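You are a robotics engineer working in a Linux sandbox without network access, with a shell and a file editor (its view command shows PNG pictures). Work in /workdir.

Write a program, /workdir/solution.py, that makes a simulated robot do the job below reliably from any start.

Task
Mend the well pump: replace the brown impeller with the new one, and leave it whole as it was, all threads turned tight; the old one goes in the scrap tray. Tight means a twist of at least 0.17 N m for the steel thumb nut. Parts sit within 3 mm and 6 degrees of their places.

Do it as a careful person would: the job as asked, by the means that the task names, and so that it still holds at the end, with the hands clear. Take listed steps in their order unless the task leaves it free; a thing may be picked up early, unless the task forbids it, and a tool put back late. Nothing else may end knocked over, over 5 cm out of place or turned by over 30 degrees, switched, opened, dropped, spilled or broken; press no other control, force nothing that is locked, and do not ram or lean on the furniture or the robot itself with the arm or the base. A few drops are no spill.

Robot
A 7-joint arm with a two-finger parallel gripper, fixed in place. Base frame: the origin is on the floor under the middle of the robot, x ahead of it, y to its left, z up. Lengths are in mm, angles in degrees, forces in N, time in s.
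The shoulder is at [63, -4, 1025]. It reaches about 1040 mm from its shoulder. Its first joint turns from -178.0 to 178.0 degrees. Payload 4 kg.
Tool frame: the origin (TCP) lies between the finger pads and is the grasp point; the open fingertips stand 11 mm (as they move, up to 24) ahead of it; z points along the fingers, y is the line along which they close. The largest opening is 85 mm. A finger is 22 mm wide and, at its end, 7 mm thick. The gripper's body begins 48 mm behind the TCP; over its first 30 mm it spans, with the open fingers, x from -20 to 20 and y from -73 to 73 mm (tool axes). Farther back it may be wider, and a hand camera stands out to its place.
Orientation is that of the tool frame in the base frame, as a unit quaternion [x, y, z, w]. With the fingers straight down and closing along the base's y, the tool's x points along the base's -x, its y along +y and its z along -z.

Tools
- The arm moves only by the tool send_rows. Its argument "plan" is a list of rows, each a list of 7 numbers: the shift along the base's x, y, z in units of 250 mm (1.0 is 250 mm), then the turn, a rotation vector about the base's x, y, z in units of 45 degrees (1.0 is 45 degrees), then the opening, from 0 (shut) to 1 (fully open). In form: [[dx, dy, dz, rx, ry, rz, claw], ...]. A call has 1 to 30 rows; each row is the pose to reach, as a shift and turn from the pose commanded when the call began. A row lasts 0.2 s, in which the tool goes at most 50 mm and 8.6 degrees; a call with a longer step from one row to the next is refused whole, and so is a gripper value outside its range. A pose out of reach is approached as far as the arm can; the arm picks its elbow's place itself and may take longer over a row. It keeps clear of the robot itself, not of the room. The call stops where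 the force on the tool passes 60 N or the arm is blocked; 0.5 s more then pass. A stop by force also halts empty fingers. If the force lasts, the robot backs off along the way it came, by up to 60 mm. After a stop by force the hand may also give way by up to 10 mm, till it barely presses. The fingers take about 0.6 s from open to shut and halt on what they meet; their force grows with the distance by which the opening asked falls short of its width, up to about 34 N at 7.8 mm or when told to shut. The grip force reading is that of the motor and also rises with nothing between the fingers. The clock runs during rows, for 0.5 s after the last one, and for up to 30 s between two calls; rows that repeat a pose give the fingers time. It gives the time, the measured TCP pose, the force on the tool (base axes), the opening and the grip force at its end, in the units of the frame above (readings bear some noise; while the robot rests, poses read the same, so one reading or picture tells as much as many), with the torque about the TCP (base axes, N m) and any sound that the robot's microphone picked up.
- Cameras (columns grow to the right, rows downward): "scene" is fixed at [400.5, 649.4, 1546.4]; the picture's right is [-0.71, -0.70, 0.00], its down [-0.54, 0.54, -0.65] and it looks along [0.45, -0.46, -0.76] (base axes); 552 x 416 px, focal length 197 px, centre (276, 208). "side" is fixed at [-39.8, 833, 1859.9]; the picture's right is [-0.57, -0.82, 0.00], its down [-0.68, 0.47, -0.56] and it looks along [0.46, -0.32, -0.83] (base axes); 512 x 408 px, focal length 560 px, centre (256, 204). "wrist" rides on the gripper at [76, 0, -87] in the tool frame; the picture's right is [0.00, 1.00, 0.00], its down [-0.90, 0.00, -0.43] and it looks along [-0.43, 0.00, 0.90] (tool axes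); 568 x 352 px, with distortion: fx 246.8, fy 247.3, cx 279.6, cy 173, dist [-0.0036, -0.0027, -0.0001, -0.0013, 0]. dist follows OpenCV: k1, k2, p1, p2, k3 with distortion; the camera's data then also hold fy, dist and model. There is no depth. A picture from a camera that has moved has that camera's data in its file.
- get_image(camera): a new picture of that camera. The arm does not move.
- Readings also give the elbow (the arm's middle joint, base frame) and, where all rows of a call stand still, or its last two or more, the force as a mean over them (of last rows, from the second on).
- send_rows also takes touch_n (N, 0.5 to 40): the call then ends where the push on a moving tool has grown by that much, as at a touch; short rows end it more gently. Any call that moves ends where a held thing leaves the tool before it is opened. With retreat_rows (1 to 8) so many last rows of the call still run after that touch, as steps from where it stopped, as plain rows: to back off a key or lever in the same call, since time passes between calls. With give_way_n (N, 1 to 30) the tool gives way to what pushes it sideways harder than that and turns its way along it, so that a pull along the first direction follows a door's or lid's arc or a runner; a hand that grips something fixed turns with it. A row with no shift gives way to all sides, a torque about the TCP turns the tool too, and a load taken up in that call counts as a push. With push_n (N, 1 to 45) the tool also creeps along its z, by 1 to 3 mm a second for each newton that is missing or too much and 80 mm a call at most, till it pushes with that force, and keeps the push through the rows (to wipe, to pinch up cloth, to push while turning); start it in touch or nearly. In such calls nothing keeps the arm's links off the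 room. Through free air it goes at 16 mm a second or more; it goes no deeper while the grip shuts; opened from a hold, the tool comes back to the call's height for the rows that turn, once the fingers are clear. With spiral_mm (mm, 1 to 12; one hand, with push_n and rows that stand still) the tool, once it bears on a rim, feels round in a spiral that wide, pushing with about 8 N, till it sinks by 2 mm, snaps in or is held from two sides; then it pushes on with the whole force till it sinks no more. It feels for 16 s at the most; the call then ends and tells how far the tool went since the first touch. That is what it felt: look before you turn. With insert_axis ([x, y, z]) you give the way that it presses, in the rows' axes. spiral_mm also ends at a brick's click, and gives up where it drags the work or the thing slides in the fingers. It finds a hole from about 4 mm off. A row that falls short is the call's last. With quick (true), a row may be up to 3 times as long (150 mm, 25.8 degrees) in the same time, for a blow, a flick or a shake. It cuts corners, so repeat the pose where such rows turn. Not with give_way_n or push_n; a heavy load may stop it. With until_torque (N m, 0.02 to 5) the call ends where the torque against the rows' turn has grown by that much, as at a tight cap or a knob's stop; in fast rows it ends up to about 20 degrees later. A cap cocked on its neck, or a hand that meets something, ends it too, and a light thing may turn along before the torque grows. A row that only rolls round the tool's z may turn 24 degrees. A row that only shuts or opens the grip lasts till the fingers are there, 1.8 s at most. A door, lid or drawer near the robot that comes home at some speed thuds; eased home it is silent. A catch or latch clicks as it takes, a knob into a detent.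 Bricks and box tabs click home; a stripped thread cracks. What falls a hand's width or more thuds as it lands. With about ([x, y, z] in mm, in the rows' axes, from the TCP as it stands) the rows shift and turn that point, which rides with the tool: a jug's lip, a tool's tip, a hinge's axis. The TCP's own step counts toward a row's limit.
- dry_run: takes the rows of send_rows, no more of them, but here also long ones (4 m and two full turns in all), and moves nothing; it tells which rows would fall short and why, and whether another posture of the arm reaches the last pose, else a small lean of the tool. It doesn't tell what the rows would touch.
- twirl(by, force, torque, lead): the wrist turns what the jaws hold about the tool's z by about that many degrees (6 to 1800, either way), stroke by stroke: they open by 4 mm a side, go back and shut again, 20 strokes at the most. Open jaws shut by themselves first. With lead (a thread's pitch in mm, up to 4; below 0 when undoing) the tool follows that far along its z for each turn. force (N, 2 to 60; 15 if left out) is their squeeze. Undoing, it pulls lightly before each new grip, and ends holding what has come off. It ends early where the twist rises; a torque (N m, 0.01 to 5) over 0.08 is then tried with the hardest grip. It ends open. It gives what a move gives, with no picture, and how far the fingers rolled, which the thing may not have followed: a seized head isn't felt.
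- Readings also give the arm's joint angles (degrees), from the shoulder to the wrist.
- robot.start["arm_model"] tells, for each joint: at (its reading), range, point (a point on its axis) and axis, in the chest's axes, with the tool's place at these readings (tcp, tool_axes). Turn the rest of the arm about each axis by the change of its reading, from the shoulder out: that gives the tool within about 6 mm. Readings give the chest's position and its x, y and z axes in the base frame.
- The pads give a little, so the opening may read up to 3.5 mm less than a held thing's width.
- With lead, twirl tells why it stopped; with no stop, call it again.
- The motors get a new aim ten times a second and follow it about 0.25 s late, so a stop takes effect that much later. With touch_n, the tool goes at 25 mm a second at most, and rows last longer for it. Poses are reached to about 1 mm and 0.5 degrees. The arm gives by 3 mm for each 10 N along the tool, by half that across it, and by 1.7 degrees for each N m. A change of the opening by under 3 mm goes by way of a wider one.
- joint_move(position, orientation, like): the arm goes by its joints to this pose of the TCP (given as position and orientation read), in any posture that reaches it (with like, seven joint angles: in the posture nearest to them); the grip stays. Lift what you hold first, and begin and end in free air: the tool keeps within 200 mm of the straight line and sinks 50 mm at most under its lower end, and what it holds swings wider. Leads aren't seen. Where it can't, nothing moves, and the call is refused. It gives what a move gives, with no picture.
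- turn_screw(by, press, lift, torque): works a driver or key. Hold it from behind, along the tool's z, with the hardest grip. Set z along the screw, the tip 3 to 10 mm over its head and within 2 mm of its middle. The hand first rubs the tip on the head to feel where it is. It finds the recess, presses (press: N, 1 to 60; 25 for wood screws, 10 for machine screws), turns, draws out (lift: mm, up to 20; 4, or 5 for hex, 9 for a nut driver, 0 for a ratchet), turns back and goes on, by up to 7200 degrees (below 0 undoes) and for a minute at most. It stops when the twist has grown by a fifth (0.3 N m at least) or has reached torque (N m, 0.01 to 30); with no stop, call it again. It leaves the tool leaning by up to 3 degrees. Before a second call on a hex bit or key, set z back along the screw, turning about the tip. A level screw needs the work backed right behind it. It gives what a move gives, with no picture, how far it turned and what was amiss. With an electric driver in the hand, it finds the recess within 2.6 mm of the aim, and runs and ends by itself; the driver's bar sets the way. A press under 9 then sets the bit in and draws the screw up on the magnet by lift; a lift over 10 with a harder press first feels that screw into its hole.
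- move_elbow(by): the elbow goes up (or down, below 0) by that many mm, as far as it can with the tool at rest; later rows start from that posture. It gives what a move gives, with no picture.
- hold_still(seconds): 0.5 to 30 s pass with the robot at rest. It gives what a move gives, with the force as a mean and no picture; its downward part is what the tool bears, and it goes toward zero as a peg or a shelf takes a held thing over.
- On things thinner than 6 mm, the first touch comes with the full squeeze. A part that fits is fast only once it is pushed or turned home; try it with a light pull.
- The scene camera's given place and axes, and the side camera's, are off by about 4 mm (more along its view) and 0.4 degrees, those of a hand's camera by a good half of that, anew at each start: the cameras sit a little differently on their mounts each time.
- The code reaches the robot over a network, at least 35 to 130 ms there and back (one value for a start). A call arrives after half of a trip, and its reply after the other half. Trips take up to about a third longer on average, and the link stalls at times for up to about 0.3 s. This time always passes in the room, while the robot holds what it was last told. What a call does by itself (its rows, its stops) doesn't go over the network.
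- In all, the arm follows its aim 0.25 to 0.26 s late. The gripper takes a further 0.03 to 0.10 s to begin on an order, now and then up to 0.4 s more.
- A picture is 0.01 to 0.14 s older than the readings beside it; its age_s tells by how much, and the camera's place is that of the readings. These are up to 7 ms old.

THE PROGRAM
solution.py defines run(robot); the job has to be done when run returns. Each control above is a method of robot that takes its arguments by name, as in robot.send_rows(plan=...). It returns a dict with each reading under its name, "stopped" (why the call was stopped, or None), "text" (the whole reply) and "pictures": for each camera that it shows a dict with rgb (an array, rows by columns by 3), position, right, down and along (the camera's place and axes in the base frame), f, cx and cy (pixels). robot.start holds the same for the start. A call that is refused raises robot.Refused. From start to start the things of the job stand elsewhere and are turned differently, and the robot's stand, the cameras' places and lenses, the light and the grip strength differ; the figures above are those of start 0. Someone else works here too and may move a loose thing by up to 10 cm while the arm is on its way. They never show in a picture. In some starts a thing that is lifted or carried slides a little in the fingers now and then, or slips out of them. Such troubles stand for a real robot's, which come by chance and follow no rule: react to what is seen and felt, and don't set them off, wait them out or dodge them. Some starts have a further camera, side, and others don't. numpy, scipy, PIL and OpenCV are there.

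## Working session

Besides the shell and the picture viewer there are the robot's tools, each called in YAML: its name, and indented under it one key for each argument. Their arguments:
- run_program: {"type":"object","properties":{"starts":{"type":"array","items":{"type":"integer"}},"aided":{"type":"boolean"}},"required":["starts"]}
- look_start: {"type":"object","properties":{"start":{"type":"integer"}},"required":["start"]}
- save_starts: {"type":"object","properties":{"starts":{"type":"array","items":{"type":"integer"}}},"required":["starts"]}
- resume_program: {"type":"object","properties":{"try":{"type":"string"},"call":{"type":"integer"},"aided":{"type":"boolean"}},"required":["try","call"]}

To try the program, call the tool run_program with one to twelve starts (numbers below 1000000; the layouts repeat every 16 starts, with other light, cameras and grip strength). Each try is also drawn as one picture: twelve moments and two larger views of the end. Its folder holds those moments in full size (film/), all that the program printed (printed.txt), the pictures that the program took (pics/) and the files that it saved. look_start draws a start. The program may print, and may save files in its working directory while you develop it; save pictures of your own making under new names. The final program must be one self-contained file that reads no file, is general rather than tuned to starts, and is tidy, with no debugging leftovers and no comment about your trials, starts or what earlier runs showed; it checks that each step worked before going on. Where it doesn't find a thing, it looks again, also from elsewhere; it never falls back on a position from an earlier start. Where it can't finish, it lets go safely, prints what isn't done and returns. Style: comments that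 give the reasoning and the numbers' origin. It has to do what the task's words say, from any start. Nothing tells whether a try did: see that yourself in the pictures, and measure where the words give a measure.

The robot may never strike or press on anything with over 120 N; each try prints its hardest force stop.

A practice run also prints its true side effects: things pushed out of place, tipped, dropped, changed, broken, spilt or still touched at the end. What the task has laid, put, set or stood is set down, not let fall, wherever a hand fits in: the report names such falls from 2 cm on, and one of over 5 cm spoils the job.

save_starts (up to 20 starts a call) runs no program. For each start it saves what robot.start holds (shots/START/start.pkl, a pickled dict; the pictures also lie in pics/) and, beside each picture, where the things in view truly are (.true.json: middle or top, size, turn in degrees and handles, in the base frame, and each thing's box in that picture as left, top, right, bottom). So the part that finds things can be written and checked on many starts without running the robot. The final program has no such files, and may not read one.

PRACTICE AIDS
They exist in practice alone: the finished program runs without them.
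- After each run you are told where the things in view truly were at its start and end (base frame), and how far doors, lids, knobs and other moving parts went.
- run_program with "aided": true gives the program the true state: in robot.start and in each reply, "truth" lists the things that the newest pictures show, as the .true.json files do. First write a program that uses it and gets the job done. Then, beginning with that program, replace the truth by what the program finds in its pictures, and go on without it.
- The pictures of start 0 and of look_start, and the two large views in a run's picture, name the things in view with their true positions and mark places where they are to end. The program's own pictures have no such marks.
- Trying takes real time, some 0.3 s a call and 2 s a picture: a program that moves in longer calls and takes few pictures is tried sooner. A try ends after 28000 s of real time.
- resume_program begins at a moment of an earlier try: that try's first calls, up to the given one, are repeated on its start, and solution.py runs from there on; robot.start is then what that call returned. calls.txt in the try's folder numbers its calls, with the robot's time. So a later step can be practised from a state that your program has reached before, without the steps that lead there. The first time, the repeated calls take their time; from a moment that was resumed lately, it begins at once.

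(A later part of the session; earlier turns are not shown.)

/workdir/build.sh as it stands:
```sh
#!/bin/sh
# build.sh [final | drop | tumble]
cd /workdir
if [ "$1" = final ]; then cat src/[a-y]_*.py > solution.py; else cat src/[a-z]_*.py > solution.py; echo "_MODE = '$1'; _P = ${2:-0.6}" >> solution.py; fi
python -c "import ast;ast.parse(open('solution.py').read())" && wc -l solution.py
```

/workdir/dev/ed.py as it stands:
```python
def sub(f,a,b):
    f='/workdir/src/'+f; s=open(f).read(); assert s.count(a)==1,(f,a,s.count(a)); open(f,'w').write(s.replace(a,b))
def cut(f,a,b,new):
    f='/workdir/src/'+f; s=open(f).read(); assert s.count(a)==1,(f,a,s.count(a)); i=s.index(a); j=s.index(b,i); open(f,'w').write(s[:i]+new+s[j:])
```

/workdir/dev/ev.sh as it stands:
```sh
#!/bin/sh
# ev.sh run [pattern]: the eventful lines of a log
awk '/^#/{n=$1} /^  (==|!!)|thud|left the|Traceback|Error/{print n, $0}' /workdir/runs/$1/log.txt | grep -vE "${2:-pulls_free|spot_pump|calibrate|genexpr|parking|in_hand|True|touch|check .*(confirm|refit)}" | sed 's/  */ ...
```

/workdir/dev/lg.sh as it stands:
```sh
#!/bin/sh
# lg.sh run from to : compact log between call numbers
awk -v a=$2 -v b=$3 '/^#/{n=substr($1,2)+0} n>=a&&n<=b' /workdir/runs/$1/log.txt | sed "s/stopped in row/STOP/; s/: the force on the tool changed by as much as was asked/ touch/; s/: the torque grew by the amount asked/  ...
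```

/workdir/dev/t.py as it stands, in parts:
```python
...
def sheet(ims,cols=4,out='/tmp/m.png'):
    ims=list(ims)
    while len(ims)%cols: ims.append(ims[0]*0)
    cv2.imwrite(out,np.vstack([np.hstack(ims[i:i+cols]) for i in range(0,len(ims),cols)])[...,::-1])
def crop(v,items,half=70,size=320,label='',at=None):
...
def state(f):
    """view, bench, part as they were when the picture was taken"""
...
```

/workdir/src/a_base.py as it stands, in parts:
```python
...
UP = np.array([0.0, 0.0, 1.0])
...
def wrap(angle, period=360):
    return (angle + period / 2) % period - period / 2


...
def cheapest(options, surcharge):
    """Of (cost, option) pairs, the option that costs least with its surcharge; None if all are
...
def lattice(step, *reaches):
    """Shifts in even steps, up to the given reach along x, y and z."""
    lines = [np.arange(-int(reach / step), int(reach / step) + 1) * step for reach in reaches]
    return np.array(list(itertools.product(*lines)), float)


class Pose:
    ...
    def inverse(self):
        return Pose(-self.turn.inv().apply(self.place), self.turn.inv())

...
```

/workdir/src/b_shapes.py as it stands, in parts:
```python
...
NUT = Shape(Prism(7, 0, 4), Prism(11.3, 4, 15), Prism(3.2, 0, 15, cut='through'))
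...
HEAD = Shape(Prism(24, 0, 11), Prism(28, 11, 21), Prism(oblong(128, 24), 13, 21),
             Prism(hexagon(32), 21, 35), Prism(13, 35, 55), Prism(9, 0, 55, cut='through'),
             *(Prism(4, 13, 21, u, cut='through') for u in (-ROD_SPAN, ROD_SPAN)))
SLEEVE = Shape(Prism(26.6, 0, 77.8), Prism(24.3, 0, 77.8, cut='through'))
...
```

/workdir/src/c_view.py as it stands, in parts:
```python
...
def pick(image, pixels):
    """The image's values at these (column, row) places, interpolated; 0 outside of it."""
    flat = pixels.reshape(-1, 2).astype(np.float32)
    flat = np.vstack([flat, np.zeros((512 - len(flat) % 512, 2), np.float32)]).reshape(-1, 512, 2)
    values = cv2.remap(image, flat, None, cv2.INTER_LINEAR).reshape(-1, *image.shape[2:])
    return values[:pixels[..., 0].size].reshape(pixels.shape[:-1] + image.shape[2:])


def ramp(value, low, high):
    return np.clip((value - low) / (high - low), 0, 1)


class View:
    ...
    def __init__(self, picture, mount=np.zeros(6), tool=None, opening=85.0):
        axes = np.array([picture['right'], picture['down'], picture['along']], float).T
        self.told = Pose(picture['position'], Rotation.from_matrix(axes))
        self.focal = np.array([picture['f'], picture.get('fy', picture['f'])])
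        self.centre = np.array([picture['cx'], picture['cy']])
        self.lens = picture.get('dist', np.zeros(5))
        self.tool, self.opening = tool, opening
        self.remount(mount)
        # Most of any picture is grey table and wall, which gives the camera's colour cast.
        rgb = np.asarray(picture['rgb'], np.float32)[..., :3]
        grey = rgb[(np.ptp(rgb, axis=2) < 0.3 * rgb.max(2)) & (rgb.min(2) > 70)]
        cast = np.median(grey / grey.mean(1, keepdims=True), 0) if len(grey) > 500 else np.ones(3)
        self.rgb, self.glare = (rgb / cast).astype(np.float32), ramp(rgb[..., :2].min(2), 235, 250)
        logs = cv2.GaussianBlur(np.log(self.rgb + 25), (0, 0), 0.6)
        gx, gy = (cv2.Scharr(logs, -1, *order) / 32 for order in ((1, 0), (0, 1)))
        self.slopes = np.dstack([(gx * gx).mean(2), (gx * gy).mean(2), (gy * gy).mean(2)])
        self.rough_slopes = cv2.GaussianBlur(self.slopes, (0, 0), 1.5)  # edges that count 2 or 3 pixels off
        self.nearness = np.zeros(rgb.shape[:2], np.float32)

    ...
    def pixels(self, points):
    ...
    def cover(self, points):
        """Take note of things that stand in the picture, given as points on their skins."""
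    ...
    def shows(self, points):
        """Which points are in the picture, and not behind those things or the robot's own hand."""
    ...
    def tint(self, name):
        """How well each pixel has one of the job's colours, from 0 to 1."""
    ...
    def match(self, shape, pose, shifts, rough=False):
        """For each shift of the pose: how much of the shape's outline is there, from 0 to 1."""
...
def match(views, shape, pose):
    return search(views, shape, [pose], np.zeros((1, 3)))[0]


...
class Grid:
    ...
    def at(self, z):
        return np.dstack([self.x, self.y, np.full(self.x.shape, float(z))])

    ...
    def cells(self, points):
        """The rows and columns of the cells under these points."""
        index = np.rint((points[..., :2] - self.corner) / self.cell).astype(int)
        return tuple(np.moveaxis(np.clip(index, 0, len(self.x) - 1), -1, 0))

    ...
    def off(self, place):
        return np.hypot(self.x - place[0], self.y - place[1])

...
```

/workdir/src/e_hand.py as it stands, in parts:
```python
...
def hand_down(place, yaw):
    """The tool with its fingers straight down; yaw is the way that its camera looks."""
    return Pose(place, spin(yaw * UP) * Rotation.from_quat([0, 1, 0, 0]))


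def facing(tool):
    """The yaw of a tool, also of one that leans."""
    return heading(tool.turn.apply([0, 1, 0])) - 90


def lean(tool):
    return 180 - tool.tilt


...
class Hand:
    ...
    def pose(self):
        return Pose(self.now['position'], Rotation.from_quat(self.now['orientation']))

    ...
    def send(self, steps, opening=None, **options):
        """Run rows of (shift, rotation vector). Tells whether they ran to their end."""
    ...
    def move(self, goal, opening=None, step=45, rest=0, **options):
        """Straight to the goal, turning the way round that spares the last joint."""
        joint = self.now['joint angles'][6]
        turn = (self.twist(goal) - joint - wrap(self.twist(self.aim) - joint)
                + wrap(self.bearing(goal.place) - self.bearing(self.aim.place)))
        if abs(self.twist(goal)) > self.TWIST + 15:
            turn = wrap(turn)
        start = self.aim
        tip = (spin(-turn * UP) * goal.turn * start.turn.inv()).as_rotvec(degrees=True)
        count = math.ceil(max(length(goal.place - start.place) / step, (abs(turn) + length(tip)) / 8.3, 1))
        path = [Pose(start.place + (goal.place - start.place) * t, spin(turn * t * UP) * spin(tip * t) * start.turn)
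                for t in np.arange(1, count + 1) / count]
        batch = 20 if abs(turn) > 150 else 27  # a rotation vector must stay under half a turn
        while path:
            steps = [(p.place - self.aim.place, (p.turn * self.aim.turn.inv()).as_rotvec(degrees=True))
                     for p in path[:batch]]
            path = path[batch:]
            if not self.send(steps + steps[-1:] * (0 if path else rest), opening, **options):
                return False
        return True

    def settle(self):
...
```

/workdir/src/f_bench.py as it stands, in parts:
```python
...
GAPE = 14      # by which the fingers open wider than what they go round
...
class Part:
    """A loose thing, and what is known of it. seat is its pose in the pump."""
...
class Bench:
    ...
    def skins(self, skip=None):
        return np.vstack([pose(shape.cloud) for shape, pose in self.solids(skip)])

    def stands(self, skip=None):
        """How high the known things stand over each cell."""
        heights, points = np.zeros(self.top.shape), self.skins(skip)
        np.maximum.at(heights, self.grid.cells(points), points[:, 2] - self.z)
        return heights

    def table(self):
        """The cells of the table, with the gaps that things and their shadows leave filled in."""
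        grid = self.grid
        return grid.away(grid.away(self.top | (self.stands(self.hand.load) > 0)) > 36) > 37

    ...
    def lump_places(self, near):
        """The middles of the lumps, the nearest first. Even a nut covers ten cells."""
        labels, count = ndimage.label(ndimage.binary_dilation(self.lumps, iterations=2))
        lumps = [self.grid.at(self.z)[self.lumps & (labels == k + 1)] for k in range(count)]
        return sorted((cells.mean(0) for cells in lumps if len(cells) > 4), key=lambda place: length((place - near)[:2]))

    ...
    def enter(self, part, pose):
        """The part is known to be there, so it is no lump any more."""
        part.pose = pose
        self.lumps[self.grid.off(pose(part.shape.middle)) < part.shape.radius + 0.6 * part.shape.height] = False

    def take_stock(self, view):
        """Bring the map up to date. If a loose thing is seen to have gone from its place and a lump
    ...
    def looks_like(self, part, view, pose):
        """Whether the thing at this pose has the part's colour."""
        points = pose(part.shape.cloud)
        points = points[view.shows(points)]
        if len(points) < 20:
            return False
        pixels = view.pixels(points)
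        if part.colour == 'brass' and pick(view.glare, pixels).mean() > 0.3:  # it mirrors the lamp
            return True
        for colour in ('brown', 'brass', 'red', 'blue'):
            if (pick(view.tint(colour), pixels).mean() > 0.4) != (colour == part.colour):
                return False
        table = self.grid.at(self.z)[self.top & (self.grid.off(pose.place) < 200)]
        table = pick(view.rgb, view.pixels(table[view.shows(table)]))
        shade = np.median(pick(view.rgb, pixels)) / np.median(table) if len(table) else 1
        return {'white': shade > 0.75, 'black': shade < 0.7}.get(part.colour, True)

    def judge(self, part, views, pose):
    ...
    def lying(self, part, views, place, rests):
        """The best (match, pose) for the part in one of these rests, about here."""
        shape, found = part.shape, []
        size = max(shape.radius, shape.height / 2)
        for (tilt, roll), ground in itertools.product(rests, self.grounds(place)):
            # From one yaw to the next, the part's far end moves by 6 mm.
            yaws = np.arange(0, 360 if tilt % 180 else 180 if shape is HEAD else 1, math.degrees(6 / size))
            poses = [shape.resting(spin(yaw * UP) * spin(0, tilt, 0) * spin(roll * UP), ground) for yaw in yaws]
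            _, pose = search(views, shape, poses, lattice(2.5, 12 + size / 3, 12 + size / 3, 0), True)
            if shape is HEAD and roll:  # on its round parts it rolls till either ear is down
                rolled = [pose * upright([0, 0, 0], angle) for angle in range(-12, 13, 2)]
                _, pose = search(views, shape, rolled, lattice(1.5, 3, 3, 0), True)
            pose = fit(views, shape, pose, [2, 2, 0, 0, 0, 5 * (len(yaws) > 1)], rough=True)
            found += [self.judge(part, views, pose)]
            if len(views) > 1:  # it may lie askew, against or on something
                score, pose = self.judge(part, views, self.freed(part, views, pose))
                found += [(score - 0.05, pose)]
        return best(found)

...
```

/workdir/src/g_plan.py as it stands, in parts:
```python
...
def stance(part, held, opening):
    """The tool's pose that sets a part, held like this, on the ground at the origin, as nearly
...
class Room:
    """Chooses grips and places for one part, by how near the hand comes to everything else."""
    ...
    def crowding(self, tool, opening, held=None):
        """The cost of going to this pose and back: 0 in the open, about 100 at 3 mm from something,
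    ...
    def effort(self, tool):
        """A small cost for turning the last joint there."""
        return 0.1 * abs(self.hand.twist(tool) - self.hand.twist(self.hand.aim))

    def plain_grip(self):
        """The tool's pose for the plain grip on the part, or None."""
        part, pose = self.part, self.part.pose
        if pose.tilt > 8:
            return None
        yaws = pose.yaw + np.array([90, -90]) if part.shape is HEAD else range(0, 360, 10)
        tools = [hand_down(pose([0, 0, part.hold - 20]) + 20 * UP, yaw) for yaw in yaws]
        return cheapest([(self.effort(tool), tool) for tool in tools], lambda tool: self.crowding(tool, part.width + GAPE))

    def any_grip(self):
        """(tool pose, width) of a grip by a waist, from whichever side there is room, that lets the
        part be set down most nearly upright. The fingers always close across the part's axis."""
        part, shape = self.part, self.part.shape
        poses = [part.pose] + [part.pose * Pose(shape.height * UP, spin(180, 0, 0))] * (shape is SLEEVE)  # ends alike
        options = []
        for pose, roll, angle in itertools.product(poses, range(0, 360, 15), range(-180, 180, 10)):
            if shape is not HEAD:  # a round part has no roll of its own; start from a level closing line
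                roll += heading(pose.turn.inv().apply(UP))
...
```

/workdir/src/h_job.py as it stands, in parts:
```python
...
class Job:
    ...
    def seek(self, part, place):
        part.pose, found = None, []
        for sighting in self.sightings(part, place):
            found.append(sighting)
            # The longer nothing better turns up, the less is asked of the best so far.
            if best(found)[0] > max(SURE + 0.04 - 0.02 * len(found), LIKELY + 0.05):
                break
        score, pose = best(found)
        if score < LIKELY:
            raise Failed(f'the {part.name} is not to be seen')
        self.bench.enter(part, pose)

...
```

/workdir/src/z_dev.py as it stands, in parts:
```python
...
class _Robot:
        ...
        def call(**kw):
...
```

View /tmp/m.png

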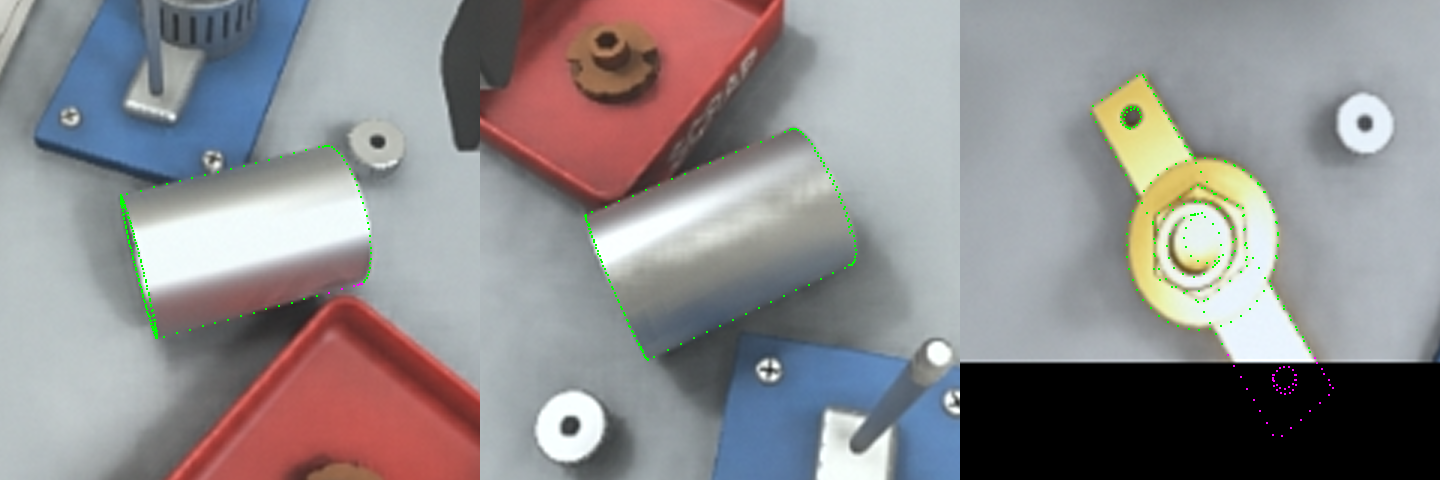

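```bash
cd /workdir && cat > /tmp/t34.py <<'E'
exec(open('/workdir/dev/t.py').read())
ims=[]
for n in ('030_vantages','031_close_views','032_close_views','033_vantages'):
    v,B,part=state(f'runs/014_start1/{n}_sleeve.pkl'); B.take_stock(v); print(n,B.lump_places(np.array([412,596,720])))
    im=np.dstack([B.top*90+B.lumps*160,B.top*90,B.top*90+(B.stands()>0)*160]).astype(np.uint8)
    i,j=B.grid.cells(np.array([395,537,0])); im[i,j]=(0,255,0)
    ims.append(cv2.resize(im[60:180,60:180],(352,352),interpolation=cv2.INTER_NEAREST))
sheet(ims,4)
E
python /tmp/t34.py
```

```text
030_vantages [array([393.15, 560.41, 720.1 ])]
031_close_views [array([392.64, 553.3 , 720.1 ]), array([417.05, 499.92, 720.1 ])]
032_close_views [array([388.99, 564.46, 720.1 ]), array([412.95, 502.52, 720.1 ])]
033_vantages [array([396.57, 546.85, 720.1 ])]
```

View /tmp/m.png

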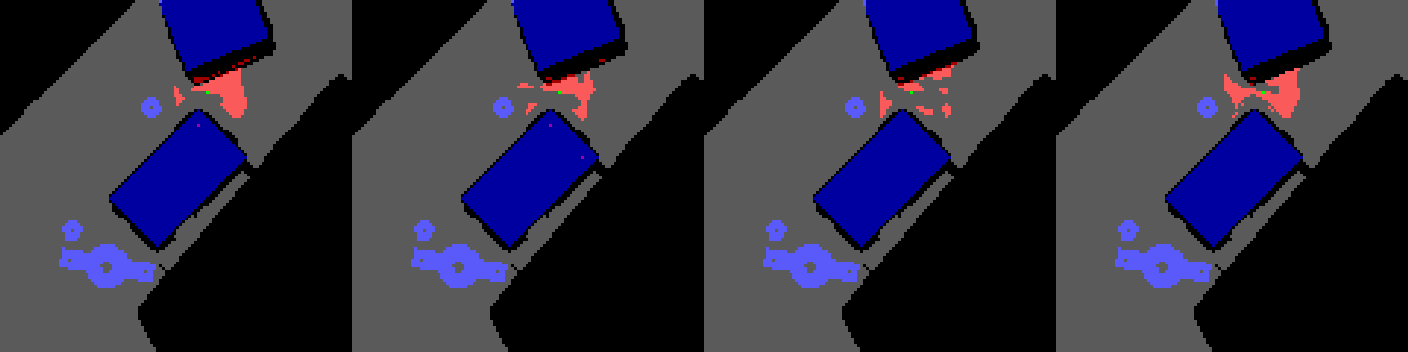

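```bash
cd /workdir && cat > /tmp/e3.py <<'E'
exec(open('/workdir/dev/ed.py').read())
sub('c_view.py','ramp(rgb[..., :2].min(2), 235, 250)','ramp(rgb[..., :2].min(2), 205, 225)')
sub('f_bench.py','''        size = max(shape.radius, shape.height / 2)
''','''        size = max(shape.radius, shape.height / 2)
        reach = 10 + max(min(shape.radius, 28), shape.height / 2)  # a lump may be just one end of it
''')
sub('f_bench.py','lattice(2.5, 12 + size / 3, 12 + size / 3, 0)','lattice(2.5, reach, reach, 0)')
E
python /tmp/e3.py; cat > /tmp/t35.py <<'E'
exec(open('/workdir/dev/t.py').read())
fs=sorted(glob.glob('runs/014_start1/*close_views_sleeve.pkl'))
v1,B,part=state(fs[0]); v2,B,part=state(fs[1]); B.take_stock(v2); v2.cover(B.skins(part))
for spot in B.lump_places(np.array([395,537,720]))[::-1]:
    t=time.time(); s,p=B.lying(part,[v1,v2],spot,Part.RESTS[SLEEVE]); print(spot,round(s,2),p(SLEEVE.middle),p.axis,time.time()-t)
B.enter(part,p); t=time.time()
R=Room(B,part)
try:
    g,w=R.any_grip(); print(g.place,lean(g),facing(g),w,R.crowding(g,w+GAPE),stance(part,g.inverse()*part.pose,w)[0])
except Failed as e: print(e)
print(time.time()-t)
E
python /tmp/t35.py
```

```text
[412.95 502.52 720.1 ] 0.46 [394.95 537.88 746.7 ] [0.17 0.99 0.  ] 0.9099130630493164
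[388.99 564.46 720.1 ] 0.46 [394.93 537.88 746.7 ] [0.17 0.99 0.  ] 0.8881216049194336
[393.95 510.04 760.92] 33.22594220328759 80.12541888216114 54 96.58779627634843 6.404575116621964e-15
1.6747639179229736
```

```bash
cd /workdir && ./build.sh
```

```text
1804 solution.py
```

run_program:
  starts: [0,1,2,5,6,7,9,10,11,12,13,15]
  aided: true

```text
start 0: the program ran to its end; ended at 1046 s after 588 calls; force stops 0; side effects: none; picture: runs/015_start0/film.png
truly, at the start (base frame, mm): impeller middle [438.0, 350.0, 729.0], turned -15.0 degrees; steel sleeve middle [548.0, 463.0, 803.0], turned -45.0 degrees; brass pump head middle [548.0, 463.0, 859.0], turned -45.0 degrees; steel thumb nut middle [511.0, 500.0, 860.0], turned -45.0 degrees; steel thumb nut middle [585.0, 426.0, 860.0], turned -45.0 degrees; scrap tray top [427.0, 569.0, 724.0], turned -20.0 degrees
truly, at the end (base frame, mm): impeller middle [548.0, 463.0, 822.0], turned -48.0 degrees; steel sleeve middle [548.0, 463.0, 803.0], turned -35.0 degrees; brass pump head middle [548.0, 464.0, 859.0], turned -45.0 degrees; steel thumb nut middle [511.0, 500.0, 860.0], turned -38.0 degrees; steel thumb nut middle [585.0, 426.0, 860.0], turned 112.0 degrees; brown impeller middle [427.0, 569.0, 733.0], turned 12.0 degrees; scrap tray top [427.0, 569.0, 724.0], turned -20.0 degrees; scrap tray middle [427.0, 569.0, 734.0], turned -20.0 degrees; pump leaflet middle [809.0, 608.0, 853.0], turned -60.0 degrees
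The pump is mended.

start 1: the program ran to its end; ended at 1034 s after 573 calls; force stops 0; side effects: none; picture: runs/015_start1/film.png
truly, at the start (base frame, mm): impeller middle [471.0, 368.0, 729.0], turned 75.0 degrees; steel sleeve middle [513.0, 498.0, 803.0], turned -45.0 degrees; brass pump head middle [513.0, 498.0, 859.0], turned -45.0 degrees; steel thumb nut middle [476.0, 535.0, 860.0], turned -45.0 degrees; steel thumb nut middle [550.0, 462.0, 860.0], turned -45.0 degrees; scrap tray top [297.0, 550.0, 724.0], turned 112.0 degrees
truly, at the end (base frame, mm): impeller middle [512.0, 498.0, 822.0], turned 16.0 degrees; steel sleeve middle [512.0, 498.0, 803.0], turned -87.0 degrees; brass pump head middle [512.0, 498.0, 859.0], turned -45.0 degrees; steel thumb nut middle [476.0, 535.0, 860.0], turned 7.0 degrees; steel thumb nut middle [550.0, 462.0, 860.0], turned 68.0 degrees; brown impeller middle [296.0, 549.0, 733.0], turned 22.0 degrees; scrap tray top [297.0, 550.0, 724.0], turned 112.0 degrees; scrap tray middle [297.0, 550.0, 734.0], turned 112.0 degrees; pump leaflet middle [598.0, 655.0, 853.0], turned -40.0 degrees
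The nut is neither in the fingers nor in its place; looking for it.
The pump is mended.

start 2: the program ran to its end; ended at 927 s after 500 calls; force stops 0; side effects: none; picture: runs/015_start2/film.png
truly, at the start (base frame, mm): impeller middle [306.0, 384.0, 729.0], turned -161.0 degrees; steel sleeve middle [407.0, 392.0, 803.0], turned -45.0 degrees; brass pump head middle [407.0, 392.0, 859.0], turned -45.0 degrees; steel thumb nut middle [370.0, 429.0, 860.0], turned -45.0 degrees; steel thumb nut middle [443.0, 356.0, 860.0], turned -45.0 degrees; scrap tray top [256.0, 563.0, 724.0], turned 114.0 degrees; scrap tray middle [256.0, 563.0, 734.0], turned 114.0 degrees
truly, at the end (base frame, mm): impeller middle [407.0, 393.0, 822.0], turned 76.0 degrees; steel sleeve middle [407.0, 393.0, 803.0], turned -52.0 degrees; brass pump head middle [406.0, 392.0, 859.0], turned -45.0 degrees; steel thumb nut middle [370.0, 429.0, 860.0], turned -16.0 degrees; steel thumb nut middle [443.0, 356.0, 860.0], turned -143.0 degrees; brown impeller middle [255.0, 563.0, 733.0], turned 26.0 degrees; scrap tray top [256.0, 563.0, 724.0], turned 114.0 degrees; scrap tray middle [256.0, 563.0, 734.0], turned 114.0 degrees; pump leaflet middle [601.0, 607.0, 853.0], turned -49.0 degrees
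The pump is mended.

start 5: the program ran to its end; ended at 980 s after 497 calls; force stops 0; side effects: none; picture: runs/015_start5/film.png
truly, at the start (base frame, mm): impeller middle [373.0, 468.0, 729.0], turned 169.0 degrees; steel sleeve middle [477.0, 534.0, 803.0], turned -45.0 degrees; brass pump head middle [477.0, 534.0, 859.0], turned -45.0 degrees; steel thumb nut middle [441.0, 571.0, 860.0], turned -45.0 degrees; steel thumb nut middle [514.0, 497.0, 860.0], turned -45.0 degrees; scrap tray top [334.0, 678.0, 724.0], turned 38.0 degrees
truly, at the end (base frame, mm): impeller middle [478.0, 534.0, 822.0], turned 137.0 degrees; steel sleeve middle [478.0, 534.0, 803.0], turned -57.0 degrees; brass pump head middle [478.0, 534.0, 859.0], turned -45.0 degrees; steel thumb nut middle [441.0, 571.0, 860.0], turned 99.0 degrees; steel thumb nut middle [514.0, 497.0, 860.0], turned -26.0 degrees; brown impeller middle [326.0, 654.0, 733.0], turned 23.0 degrees; scrap tray top [334.0, 678.0, 724.0], turned 38.0 degrees; scrap tray middle [334.0, 678.0, 734.0], turned 38.0 degrees; pump leaflet middle [659.0, 749.0, 853.0], turned -64.0 degrees
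The pump is mended.

start 6: the program ran to its end; ended at 1020 s after 530 calls; force stops 0; side effects: none; picture: runs/015_start6/film.png
truly, at the start (base frame, mm): impeller middle [295.0, 495.0, 729.0], turned -125.0 degrees; steel sleeve middle [477.0, 534.0, 803.0], turned -45.0 degrees; brass pump head middle [477.0, 534.0, 859.0], turned -45.0 degrees; steel thumb nut middle [441.0, 571.0, 860.0], turned -45.0 degrees; steel thumb nut middle [514.0, 497.0, 860.0], turned -45.0 degrees; scrap tray top [345.0, 668.0, 724.0], turned 75.0 degrees
truly, at the end (base frame, mm): impeller middle [477.0, 534.0, 822.0], turned -39.0 degrees; steel sleeve middle [477.0, 534.0, 803.0], turned -52.0 degrees; brass pump head middle [477.0, 534.0, 859.0], turned -45.0 degrees; steel thumb nut middle [441.0, 571.0, 860.0], turned -179.0 degrees; steel thumb nut middle [514.0, 497.0, 860.0], turned -53.0 degrees; brown impeller middle [338.0, 644.0, 733.0], turned -68.0 degrees; scrap tray top [345.0, 668.0, 724.0], turned 75.0 degrees; scrap tray middle [345.0, 668.0, 734.0], turned 75.0 degrees; pump leaflet middle [591.0, 815.0, 853.0], turned -64.0 degrees
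The pump is mended.

start 7: the program ran to its end; ended at 968 s after 538 calls; force stops 0; side effects: none; picture: runs/015_start7/film.png
truly, at the start (base frame, mm): impeller middle [630.0, -322.0, 729.0], turned -147.0 degrees; steel sleeve middle [463.0, -406.0, 803.0], turned -135.0 degrees; brass pump head middle [463.0, -406.0, 859.0], turned -135.0 degrees; steel thumb nut middle [500.0, -370.0, 860.0], turned -135.0 degrees; steel thumb nut middle [427.0, -443.0, 860.0], turned -135.0 degrees; scrap tray top [564.0, -149.0, 724.0], turned -110.0 degrees; scrap tray middle [564.0, -149.0, 734.0], turned -110.0 degrees
truly, at the end (base frame, mm): impeller middle [464.0, -406.0, 822.0], turned 164.0 degrees; steel sleeve middle [463.0, -407.0, 803.0], turned -136.0 degrees; brass pump head middle [463.0, -407.0, 859.0], turned -135.0 degrees; steel thumb nut middle [500.0, -370.0, 860.0], turned 160.0 degrees; steel thumb nut middle [427.0, -443.0, 860.0], turned 88.0 degrees; brown impeller middle [562.0, -148.0, 733.0], turned -62.0 degrees; scrap tray top [564.0, -149.0, 724.0], turned -110.0 degrees; scrap tray middle [564.0, -149.0, 734.0], turned -110.0 degrees
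The pump is mended.

start 9: the program ran to its end; ended at 974 s after 531 calls; force stops 0; side effects: none; picture: runs/015_start9/film.png
truly, at the start (base frame, mm): impeller middle [365.0, 473.0, 729.0], turned -96.0 degrees; steel sleeve middle [477.0, 534.0, 803.0], turned -45.0 degrees; brass pump head middle [477.0, 534.0, 859.0], turned -45.0 degrees; steel thumb nut middle [441.0, 571.0, 860.0], turned -45.0 degrees; steel thumb nut middle [514.0, 497.0, 860.0], turned -45.0 degrees; scrap tray top [273.0, 642.0, 724.0], turned -173.0 degrees; scrap tray middle [273.0, 642.0, 734.0], turned -173.0 degrees
truly, at the end (base frame, mm): impeller middle [477.0, 534.0, 822.0], turned -101.0 degrees; steel sleeve middle [478.0, 534.0, 803.0], turned -38.0 degrees; brass pump head middle [477.0, 534.0, 859.0], turned -45.0 degrees; steel thumb nut middle [441.0, 571.0, 860.0], turned 113.0 degrees; steel thumb nut middle [514.0, 497.0, 860.0], turned -43.0 degrees; brown impeller middle [273.0, 641.0, 733.0], turned -33.0 degrees; scrap tray top [273.0, 642.0, 724.0], turned -173.0 degrees; scrap tray middle [273.0, 642.0, 734.0], turned -173.0 degrees
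The pump is mended.

start 10: the program ran to its end; ended at 984 s after 510 calls; force stops 0; side effects: none; picture: runs/015_start10/film.png
truly, at the start (base frame, mm): impeller middle [342.0, 435.0, 729.0], turned 63.0 degrees; steel sleeve middle [442.0, 498.0, 803.0], turned -45.0 degrees; brass pump head middle [442.0, 498.0, 859.0], turned -45.0 degrees; steel thumb nut middle [405.0, 535.0, 860.0], turned -45.0 degrees; steel thumb nut middle [479.0, 462.0, 860.0], turned -45.0 degrees; scrap tray top [214.0, 678.0, 724.0], turned -59.0 degrees
truly, at the end (base frame, mm): impeller middle [442.0, 498.0, 822.0], turned -165.0 degrees; steel sleeve middle [441.0, 499.0, 803.0], turned -56.0 degrees; brass pump head middle [441.0, 498.0, 859.0], turned -45.0 degrees; steel thumb nut middle [405.0, 535.0, 860.0], turned -173.0 degrees; steel thumb nut middle [479.0, 462.0, 860.0], turned -59.0 degrees; brown impeller middle [214.0, 677.0, 733.0], turned -88.0 degrees; scrap tray top [214.0, 678.0, 724.0], turned -59.0 degrees; scrap tray middle [214.0, 678.0, 734.0], turned -59.0 degrees; pump leaflet middle [552.0, 769.0, 853.0], turned -54.0 degrees
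The pump is mended.

start 11: the program ran to its end; ended at 175 s after 73 calls; force stops 0; side effects: none; picture: runs/015_start11/film.png
truly, at the start (base frame, mm): impeller middle [214.0, 637.0, 729.0], turned -17.0 degrees; steel sleeve middle [477.0, 534.0, 803.0], turned -45.0 degrees; brass pump head middle [477.0, 534.0, 859.0], turned -45.0 degrees; steel thumb nut middle [441.0, 571.0, 860.0], turned -45.0 degrees; steel thumb nut middle [514.0, 497.0, 860.0], turned -45.0 degrees; scrap tray top [341.0, 693.0, 724.0], turned -33.0 degrees
truly, at the end (base frame, mm): impeller middle [214.0, 637.0, 729.0], turned -17.0 degrees; steel sleeve middle [477.0, 534.0, 803.0], turned -45.0 degrees; brass pump head middle [477.0, 534.0, 859.0], turned -45.0 degrees; steel thumb nut middle [441.0, 571.0, 860.0], turned -45.0 degrees; steel thumb nut middle [381.0, 496.0, 727.0], turned 177.0 degrees; scrap tray top [341.0, 693.0, 724.0], turned -33.0 degrees; scrap tray middle [341.0, 693.0, 734.0], turned -33.0 degrees; pump leaflet middle [599.0, 774.0, 853.0], turned -26.0 degrees
The nut is neither in the fingers nor in its place; looking for it.
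Stopped: the hand is held down.
Not done: scrap the brown impeller, fit the new impeller, close the pump, tighten the nuts, check the scrap tray.

start 12: the program ran to its end; ended at 964 s after 528 calls; force stops 0; side effects: none; picture: runs/015_start12/film.png
truly, at the start (base frame, mm): impeller middle [689.0, -9.0, 729.0], turned 98.0 degrees; steel sleeve middle [615.0, -60.0, 803.0], turned -90.0 degrees; brass pump head middle [615.0, -60.0, 859.0], turned -90.0 degrees; steel thumb nut middle [615.0, -8.0, 860.0], turned -90.0 degrees; steel thumb nut middle [615.0, -112.0, 860.0], turned -90.0 degrees; scrap tray top [529.0, 160.0, 724.0], turned -38.0 degrees
truly, at the end (base frame, mm): impeller middle [615.0, -60.0, 822.0], turned 31.0 degrees; steel sleeve middle [615.0, -60.0, 803.0], turned -82.0 degrees; brass pump head middle [615.0, -60.0, 859.0], turned -90.0 degrees; steel thumb nut middle [615.0, -8.0, 860.0], turned -135.0 degrees; steel thumb nut middle [615.0, -112.0, 860.0], turned 93.0 degrees; brown impeller middle [531.0, 160.0, 733.0], turned 4.0 degrees; scrap tray top [529.0, 160.0, 724.0], turned -38.0 degrees; scrap tray middle [529.0, 160.0, 734.0], turned -38.0 degrees
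The pump is mended.

start 13: the program ran to its end; ended at 1028 s after 567 calls; force stops 0; side effects: none; picture: runs/015_start13/film.png
truly, at the start (base frame, mm): impeller middle [448.0, 540.0, 729.0], turned 75.0 degrees; steel sleeve middle [510.0, 465.0, 803.0], turned 0.0 degrees; brass pump head middle [510.0, 465.0, 859.0], turned 0.0 degrees; steel thumb nut middle [458.0, 465.0, 860.0], turned 0.0 degrees; steel thumb nut middle [562.0, 465.0, 860.0], turned 0.0 degrees; scrap tray top [281.0, 427.0, 724.0], turned 33.0 degrees
truly, at the end (base frame, mm): impeller middle [510.0, 465.0, 822.0], turned 2.0 degrees; steel sleeve middle [510.0, 465.0, 803.0], turned -4.0 degrees; brass pump head middle [510.0, 464.0, 859.0], turned 180.0 degrees; steel thumb nut middle [458.0, 465.0, 860.0], turned 153.0 degrees; steel thumb nut middle [562.0, 465.0, 860.0], turned 137.0 degrees; brown impeller middle [283.0, 425.0, 733.0], turned 78.0 degrees; scrap tray top [281.0, 427.0, 724.0], turned 33.0 degrees; scrap tray middle [281.0, 427.0, 734.0], turned 33.0 degrees; pump leaflet middle [418.0, 764.0, 853.0], turned 14.0 degrees
The pump is mended.

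start 15: the program ran to its end; ended at 944 s after 520 calls; force stops 0; side effects: none; picture: runs/015_start15/film.png
truly, at the start (base frame, mm): impeller middle [667.0, 315.0, 729.0], turned -18.0 degrees; steel sleeve middle [548.0, 180.0, 803.0], turned -45.0 degrees; brass pump head middle [548.0, 180.0, 859.0], turned -45.0 degrees; steel thumb nut middle [511.0, 217.0, 860.0], turned -45.0 degrees; steel thumb nut middle [585.0, 143.0, 860.0], turned -45.0 degrees; scrap tray top [403.0, 179.0, 724.0], turned -145.0 degrees; scrap tray middle [403.0, 179.0, 734.0], turned -145.0 degrees
truly, at the end (base frame, mm): impeller middle [548.0, 180.0, 822.0], turned 18.0 degrees; steel sleeve middle [548.0, 180.0, 803.0], turned -56.0 degrees; brass pump head middle [547.0, 180.0, 859.0], turned -45.0 degrees; steel thumb nut middle [511.0, 217.0, 860.0], turned -155.0 degrees; steel thumb nut middle [585.0, 143.0, 860.0], turned 171.0 degrees; brown impeller middle [415.0, 188.0, 733.0], turned -77.0 degrees; scrap tray top [403.0, 179.0, 724.0], turned -145.0 degrees; scrap tray middle [403.0, 179.0, 734.0], turned -145.0 degrees
The pump is mended.
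```

```bash
cd /workdir; for k in 0 1 2 5 6 7 9 10 11 12 13 15; do echo "--- $k"; dev/ev.sh 015_start$k | grep -v tighten; grep -h '== tighten' runs/015_start$k/log.txt | awk '{printf "%s ",$5}'; echo; done; dev/lg.sh 015_start11 50 73
```

```text
--- 0
#221 == check (diffuser) -> (0.00, P([535.32 331.5 720] yaw 169.7 tilt 0.0)) take_stock
#221 == find (diffuser) -> (0.00, None) take_stock
#229 == lying (diffuser) -> (0.72, P([535.56 331.29 720] yaw 0.0 tilt 0.0)) 
#229 == SEEK diffuser pump-rel [-84.26 102.05 8] tilt 0 ('err', ([ 0.44, -0.29, -0]), 'true tilt', 0)
#304 == check (nut) -> (0.04, P([612.24 320.05 720] yaw 42.6 tilt 0.0)) take_stock
#304 == find (nut) -> (0.00, None) take_stock
#312 == lying (nut) -> (0.72, P([530.43 299.8 720] yaw 0.0 tilt 0.0)) 
#312 == SEEK nut pump-rel [-102.85 127.97 7] tilt 0 ('err', ([ 0.57, 0.2 , -0]), 'true tilt', 0)
210 85 5 15 
--- 1
#368 #368 screw_on>lower_onto>travel>rise>move t725 [416.9, 464.4, 883] y20.0 l0.3 F [-0.7, 1.5, 2] Tz 0.02 op 0.1 stopped in row 11: the held thing l
#369 !! lower_onto (nut) Lost()
#369 !! screw_on (nut) Lost()
#375 == perched (nut) -> (0.34, P([505.33 506.02 884] yaw 135.0 tilt 47.0)) 
#384 == lying (nut) -> (0.74, P([416.77 457.86 720] yaw 0.0 tilt 0.0)) 
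#384 == SEEK nut pump-rel [39.1 96.66 7] tilt 0 ('err', ([ 0.23, -0.86, -0]), 'true tilt', 0)
195 80 5 5 
--- 2
40 70 25 5 
--- 5
#178 == check (diffuser) -> (0.00, P([334.6 557.82 720. ] yaw 169.2 tilt 0.0)) take_stock
#178 == find (diffuser) -> (0.00, None) take_stock
#207 == check (diffuser) -> (0.00, P([334.71 558.03 720. ] yaw 169.2 tilt 0.0)) take_stock
#207 == find (diffuser) -> (0.00, None) take_stock
75 55 5 5 
--- 6
165 100 5 5 
--- 7
#220 == check (diffuser) -> (0.00, P([ 381.73 -352.04 720] yaw -32.3 tilt 0.0)) take_stock
#220 == find (diffuser) -> (0.62, P([ 383.37 -295.78 720] yaw 0.0 tilt 0.0)) take_stock
175 65 5 5 
--- 9
#178 == check (diffuser) -> (0.00, P([321.21 545.17 720] yaw 139.1 tilt 0.0)) take_stock
#178 == find (diffuser) -> (0.00, None) take_stock
#207 == check (diffuser) -> (0.00, P([321.2 545.05 720] yaw 139.1 tilt 0.0)) take_stock
#207 == find (diffuser) -> (0.00, None) take_stock
#215 == check (diffuser) -> (0.00, P([320.96 545.22 720] yaw 139.1 tilt 0.0)) take_stock
#215 == find (diffuser) -> (0.00, None) take_stock
155 115 20 15 
--- 10
145 50 5 5 
--- 11
#70 !! set_down (nut) Lost()
#71 #71 seek>sightings>close_views>travel>rise>move t172 [379.8, 496.4, 772] y12.4 l0.0 F [0.4, 0.2, 0] Tz 0.01 op 0.4 stopped in row 1: the held thin
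#71 !! seek (nut) Failed('the hand is held down')

--- 12
175 105 5 5 
--- 13
#291 == check (nut) -> (0.07, P([545.3 359.91 720] yaw -81.4 tilt 0.0)) take_stock
#291 == find (nut) -> (0.77, P([561.84 297.32 720] yaw 0.0 tilt 0.0)) take_stock
275 145 5 10 
--- 15
180 55 15 15 
#50 take>unscrew>regrip>fingers t119 [513.0,497.7,883.2] y17.5 l0.3 F [0.0,-0.2,0.7] Tz 0.01 op 31.6
#51 take>unscrew>regrip t125 [513.8,496.6,884.7] y77.7 l0.0 F [0.0,0.1,-0.5] Tz 0.0 op 31.6
#52 take>unscrew>regrip>fingers t126 [514.0,496.6,884.8] y77.7 l0.2 F [0.2,0.4,0.6] Tz -0.06 op 23.9
#53 take>unscrew>roll t131 [513.7,496.9,885.7] y17.8 l0.2 F [0.7,1.8,-0.1] Tz 0.0 op 23.6
#54 take>unscrew>regrip>fingers t132 [513.2,496.2,885.4] y17.8 l0.2 F [0.7,-0.2,1.0] Tz -0.05 op 31.5
#55 take>unscrew>regrip t138 [514.3,496.8,885.3] y77.5 l0.5 F [0.1,0.5,-0.2] Tz 0.03 op 31.5
#56 take>unscrew>regrip>fingers t139 [514.0,497.4,886.2] y77.7 l0.3 F [0.3,1.8,0.3] Tz -0.03 op 23.7
#57 take>unscrew>roll t144 [514.5,497.0,886.9] y17.5 l0.4 F [1.5,-1.2,2.9] Tz -0.04 op 23.7
#58 take>unscrew>pulls_free>rise t146 [514.6,497.0,886.9] y17.5 l0.3 F [2.7,0.3,-5.6] Tz 0.02 op 23.7
#59 take>unscrew>pulls_free>rise t146 [514.5,497.0,886.9] y17.5 l0.3 F [1.9,-2.2,2.0] Tz 0.03 op 23.7
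  == pulls_free () -> False
#60 take>unscrew>regrip>fingers t147 [513.4,497.7,885.4] y17.5 l0.3 F [-0.6,0.3,-0.4] Tz 0.0 op 31.7
#61 take>unscrew>regrip t153 [514.3,497.0,886.7] y77.7 l0.4 F [1.1,0.7,0.3] Tz -0.02 op 31.7
#62 take>unscrew>regrip>fingers t154 [513.9,496.3,886.6] y77.7 l0.4 F [-1.2,-2.0,0.9] Tz -0.02 op 23.8
#63 take>unscrew>roll t159 [513.9,496.8,886.9] y17.7 l0.2 F [-0.6,-0.1,0.9] Tz -0.01 op 23.8
#64 take>unscrew>pulls_free>rise t160 [513.6,497.2,892.9] y17.6 l0.2 F [0.4,0.3,-0.3] Tz -0.04 op 23.8
  == pulls_free () -> True
  == parking (nut) -> P([380.12 497.98 748.77] yaw -167.8 tilt 180.0)
#65 park>travel>rise t163 [513.3,496.2,935.9] y17.6 l0.2 F [-0.1,0.5,-1.0] Tz 0.01 op 23.8
#66 park>travel t165 [382.3,497.7,933.4] y12.5 l0.1 F [0.4,0.1,-0.9] Tz -0.03 op 23.8
#67 PIC 008_check_hold_nut.pkl
  == in_hand (nut) -> P([-0.9   0.   28.77] yaw 122.6 tilt 180.0) was P([-0.9   0.   28.77] yaw 122.6 tilt 180.0)
  == parking (nut) -> P([380.12 497.98 748.77] yaw -167.8 tilt 180.0)
#68 park>set_down>travel t168 [381.4,498.1,934.4] y12.5 l0.2 F [0.2,-0.4,-0.8] Tz 0.0 op 23.8
#69 park>set_down>travel t170 [379.5,496.1,771.4] y12.5 l0.2 F [-1.2,-0.9,-0.5] Tz -0.02 op 0.4
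#70 park>set_down>travel>fly>move>send t172 [379.6,496.2,771.7] y12.5 l0.2 F [-0.4,-0.7,0.7] Tz -0.01 op 0.4 {'seconds': 1}
  !! set_down (nut) Lost()
#71 seek>sightings>close_views>travel>rise t172 [379.8,496.4,772.4] y12.4 l0.0 F [0.4,0.2,0.7] Tz 0.01 op 0.4  STOP 1: the held thing left the tool
  !! seek (nut) Failed('the hand is held down')
#72 withdraw>fingers t173 [379.6,496.0,771.0] y12.5 l0.1 F [0.3,-1.0,0.2] Tz 0.01 op 8.0
#73 withdraw>rise t176 [380.1,494.3,959.8] y12.5 l0.1 F [1.1,-0.6,-0.9] Tz 0.01 op 8.0
```

```bash
cd /workdir && cat > /tmp/t36.py <<'E'
exec(open('/workdir/dev/t.py').read())
ims=[]; rows=[]
for r in sorted(glob.glob('runs/015_*')):
  for f in sorted(glob.glob(r+'/0[12]*.pkl')):
    v,B,part=state(f)
    if not B: continue
    for th in B.things:
        if th.pose and th.pose is not th.seat and th.colour in('black','white','brown') :
            v.cover(B.skins(th)); pts=th.pose(th.shape.cloud); sh=v.shows(pts)
            if sh.mean()<0.8: continue
            m=match([v],th.shape,th.pose)
            if m<0.35: continue
            px=v.pixels(pts[sh]); table=B.grid.at(B.z)[B.top&(B.grid.off(th.pose.place)<200)]; tb=np.median(pick(v.rgb,v.pixels(table[v.shows(table)])))
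            g=pick(v.rgb,px).mean(1)/tb; q=np.quantile(g,[.1,.25,.5,.75,.9]); ok=B.looks_like(th,v,th.pose)
            rows.append((th.colour,ok,*q,pick(v.tint('brown'),px).mean()))
            if not ok: ims.append(crop(v,[],half=40,size=200,at=th.pose(th.shape.middle),label=f'{th.colour} {q[1]:.2f} {q[2]:.2f} m{m:.2f}'))
for c in ('black','white','brown'):
    a=np.array([r[1:] for r in rows if r[0]==c],float); print(c,len(a),'ok',a[:,0].mean()); print(' min',a[:,1:].min(0),'\n max',a[:,1:].max(0))
sheet(ims[:18],6)
E
python /tmp/t36.py
```

```text
black 49 ok 0.8571428571428571
 min [0.3  0.37 0.43 0.47 0.49 0.  ] 
 max [0.53 0.6  0.78 0.87 0.92 0.  ]
white 70 ok 1.0
 min [0.49 0.69 0.98 1.08 1.13 0.  ] 
 max [1.17 1.31 1.44 1.51 1.54 0.  ]
brown 30 ok 1.0
 min [0.28 0.33 0.46 0.51 0.55 0.68] 
 max [0.47 0.57 0.7  0.77 0.82 0.9 ]
```

View /tmp/m.png

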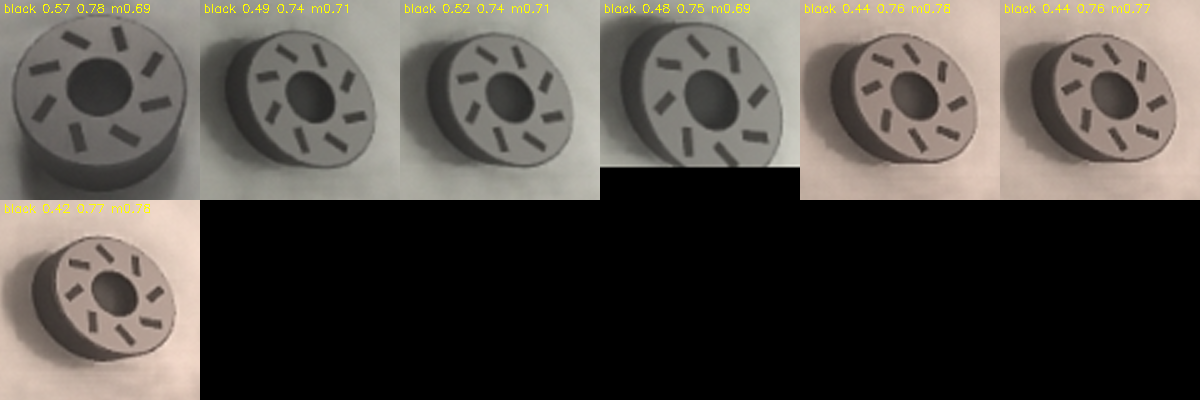

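```bash
cd /workdir && cat > /tmp/e4.py <<'E'
exec(open('/workdir/dev/ed.py').read())
sub('f_bench.py','''        return {'white': shade > 0.75, 'black': shade < 0.7}.get(part.colour, True)
''','''        # Black plastic that catches the light is nearly as pale as the table.
        return {'white': shade > 0.75, 'black': shade < 0.9}.get(part.colour, True)
''')
sub('e_hand.py','''            if not self.send(steps + steps[-1:] * (0 if path else rest), opening, **options):
                return False
''','''            if not self.send(steps + steps[-1:] * (0 if path else rest), opening, **options):
                # A slip that is already known of may still stop the next call.
                return 'left the tool' in (self.now['stopped'] or '') and self.move(goal, opening, step, rest, **options)
''')
cut('g_plan.py','''        """The tool's pose for the plain grip on the part, or None."""''','''    def any_grip''','''        """The tool's pose for the plain grip on the part, or None. If there is room, it is the grip
        in which the part was put down, so that it goes back into the pump the way round it was."""
        part, pose = self.part, self.part.pose
        if pose.tilt > 8:
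            return None
        same = part.held and part.shape is not NUT
        first = facing(pose * part.held.inverse()) if same else 0
        yaws = pose.yaw + np.array([90, -90]) if part.shape is HEAD else first + np.arange(0, 360, 10)
        tools = [hand_down(pose([0, 0, part.hold - 20]) + 20 * UP, yaw) for yaw in yaws]
        return cheapest([(0.5 * abs(wrap(facing(tool) - first)) if same else self.effort(tool), tool) for tool in tools],
                        lambda tool: self.crowding(tool, part.width + GAPE))

''')
sub('h_job.py','''        part.pose, found = None, []
''','''        part.pose, part.held, found = None, None, []
''')
E
python /tmp/e4.py && ./build.sh drop 0.35
```

```text
1810 solution.py
```

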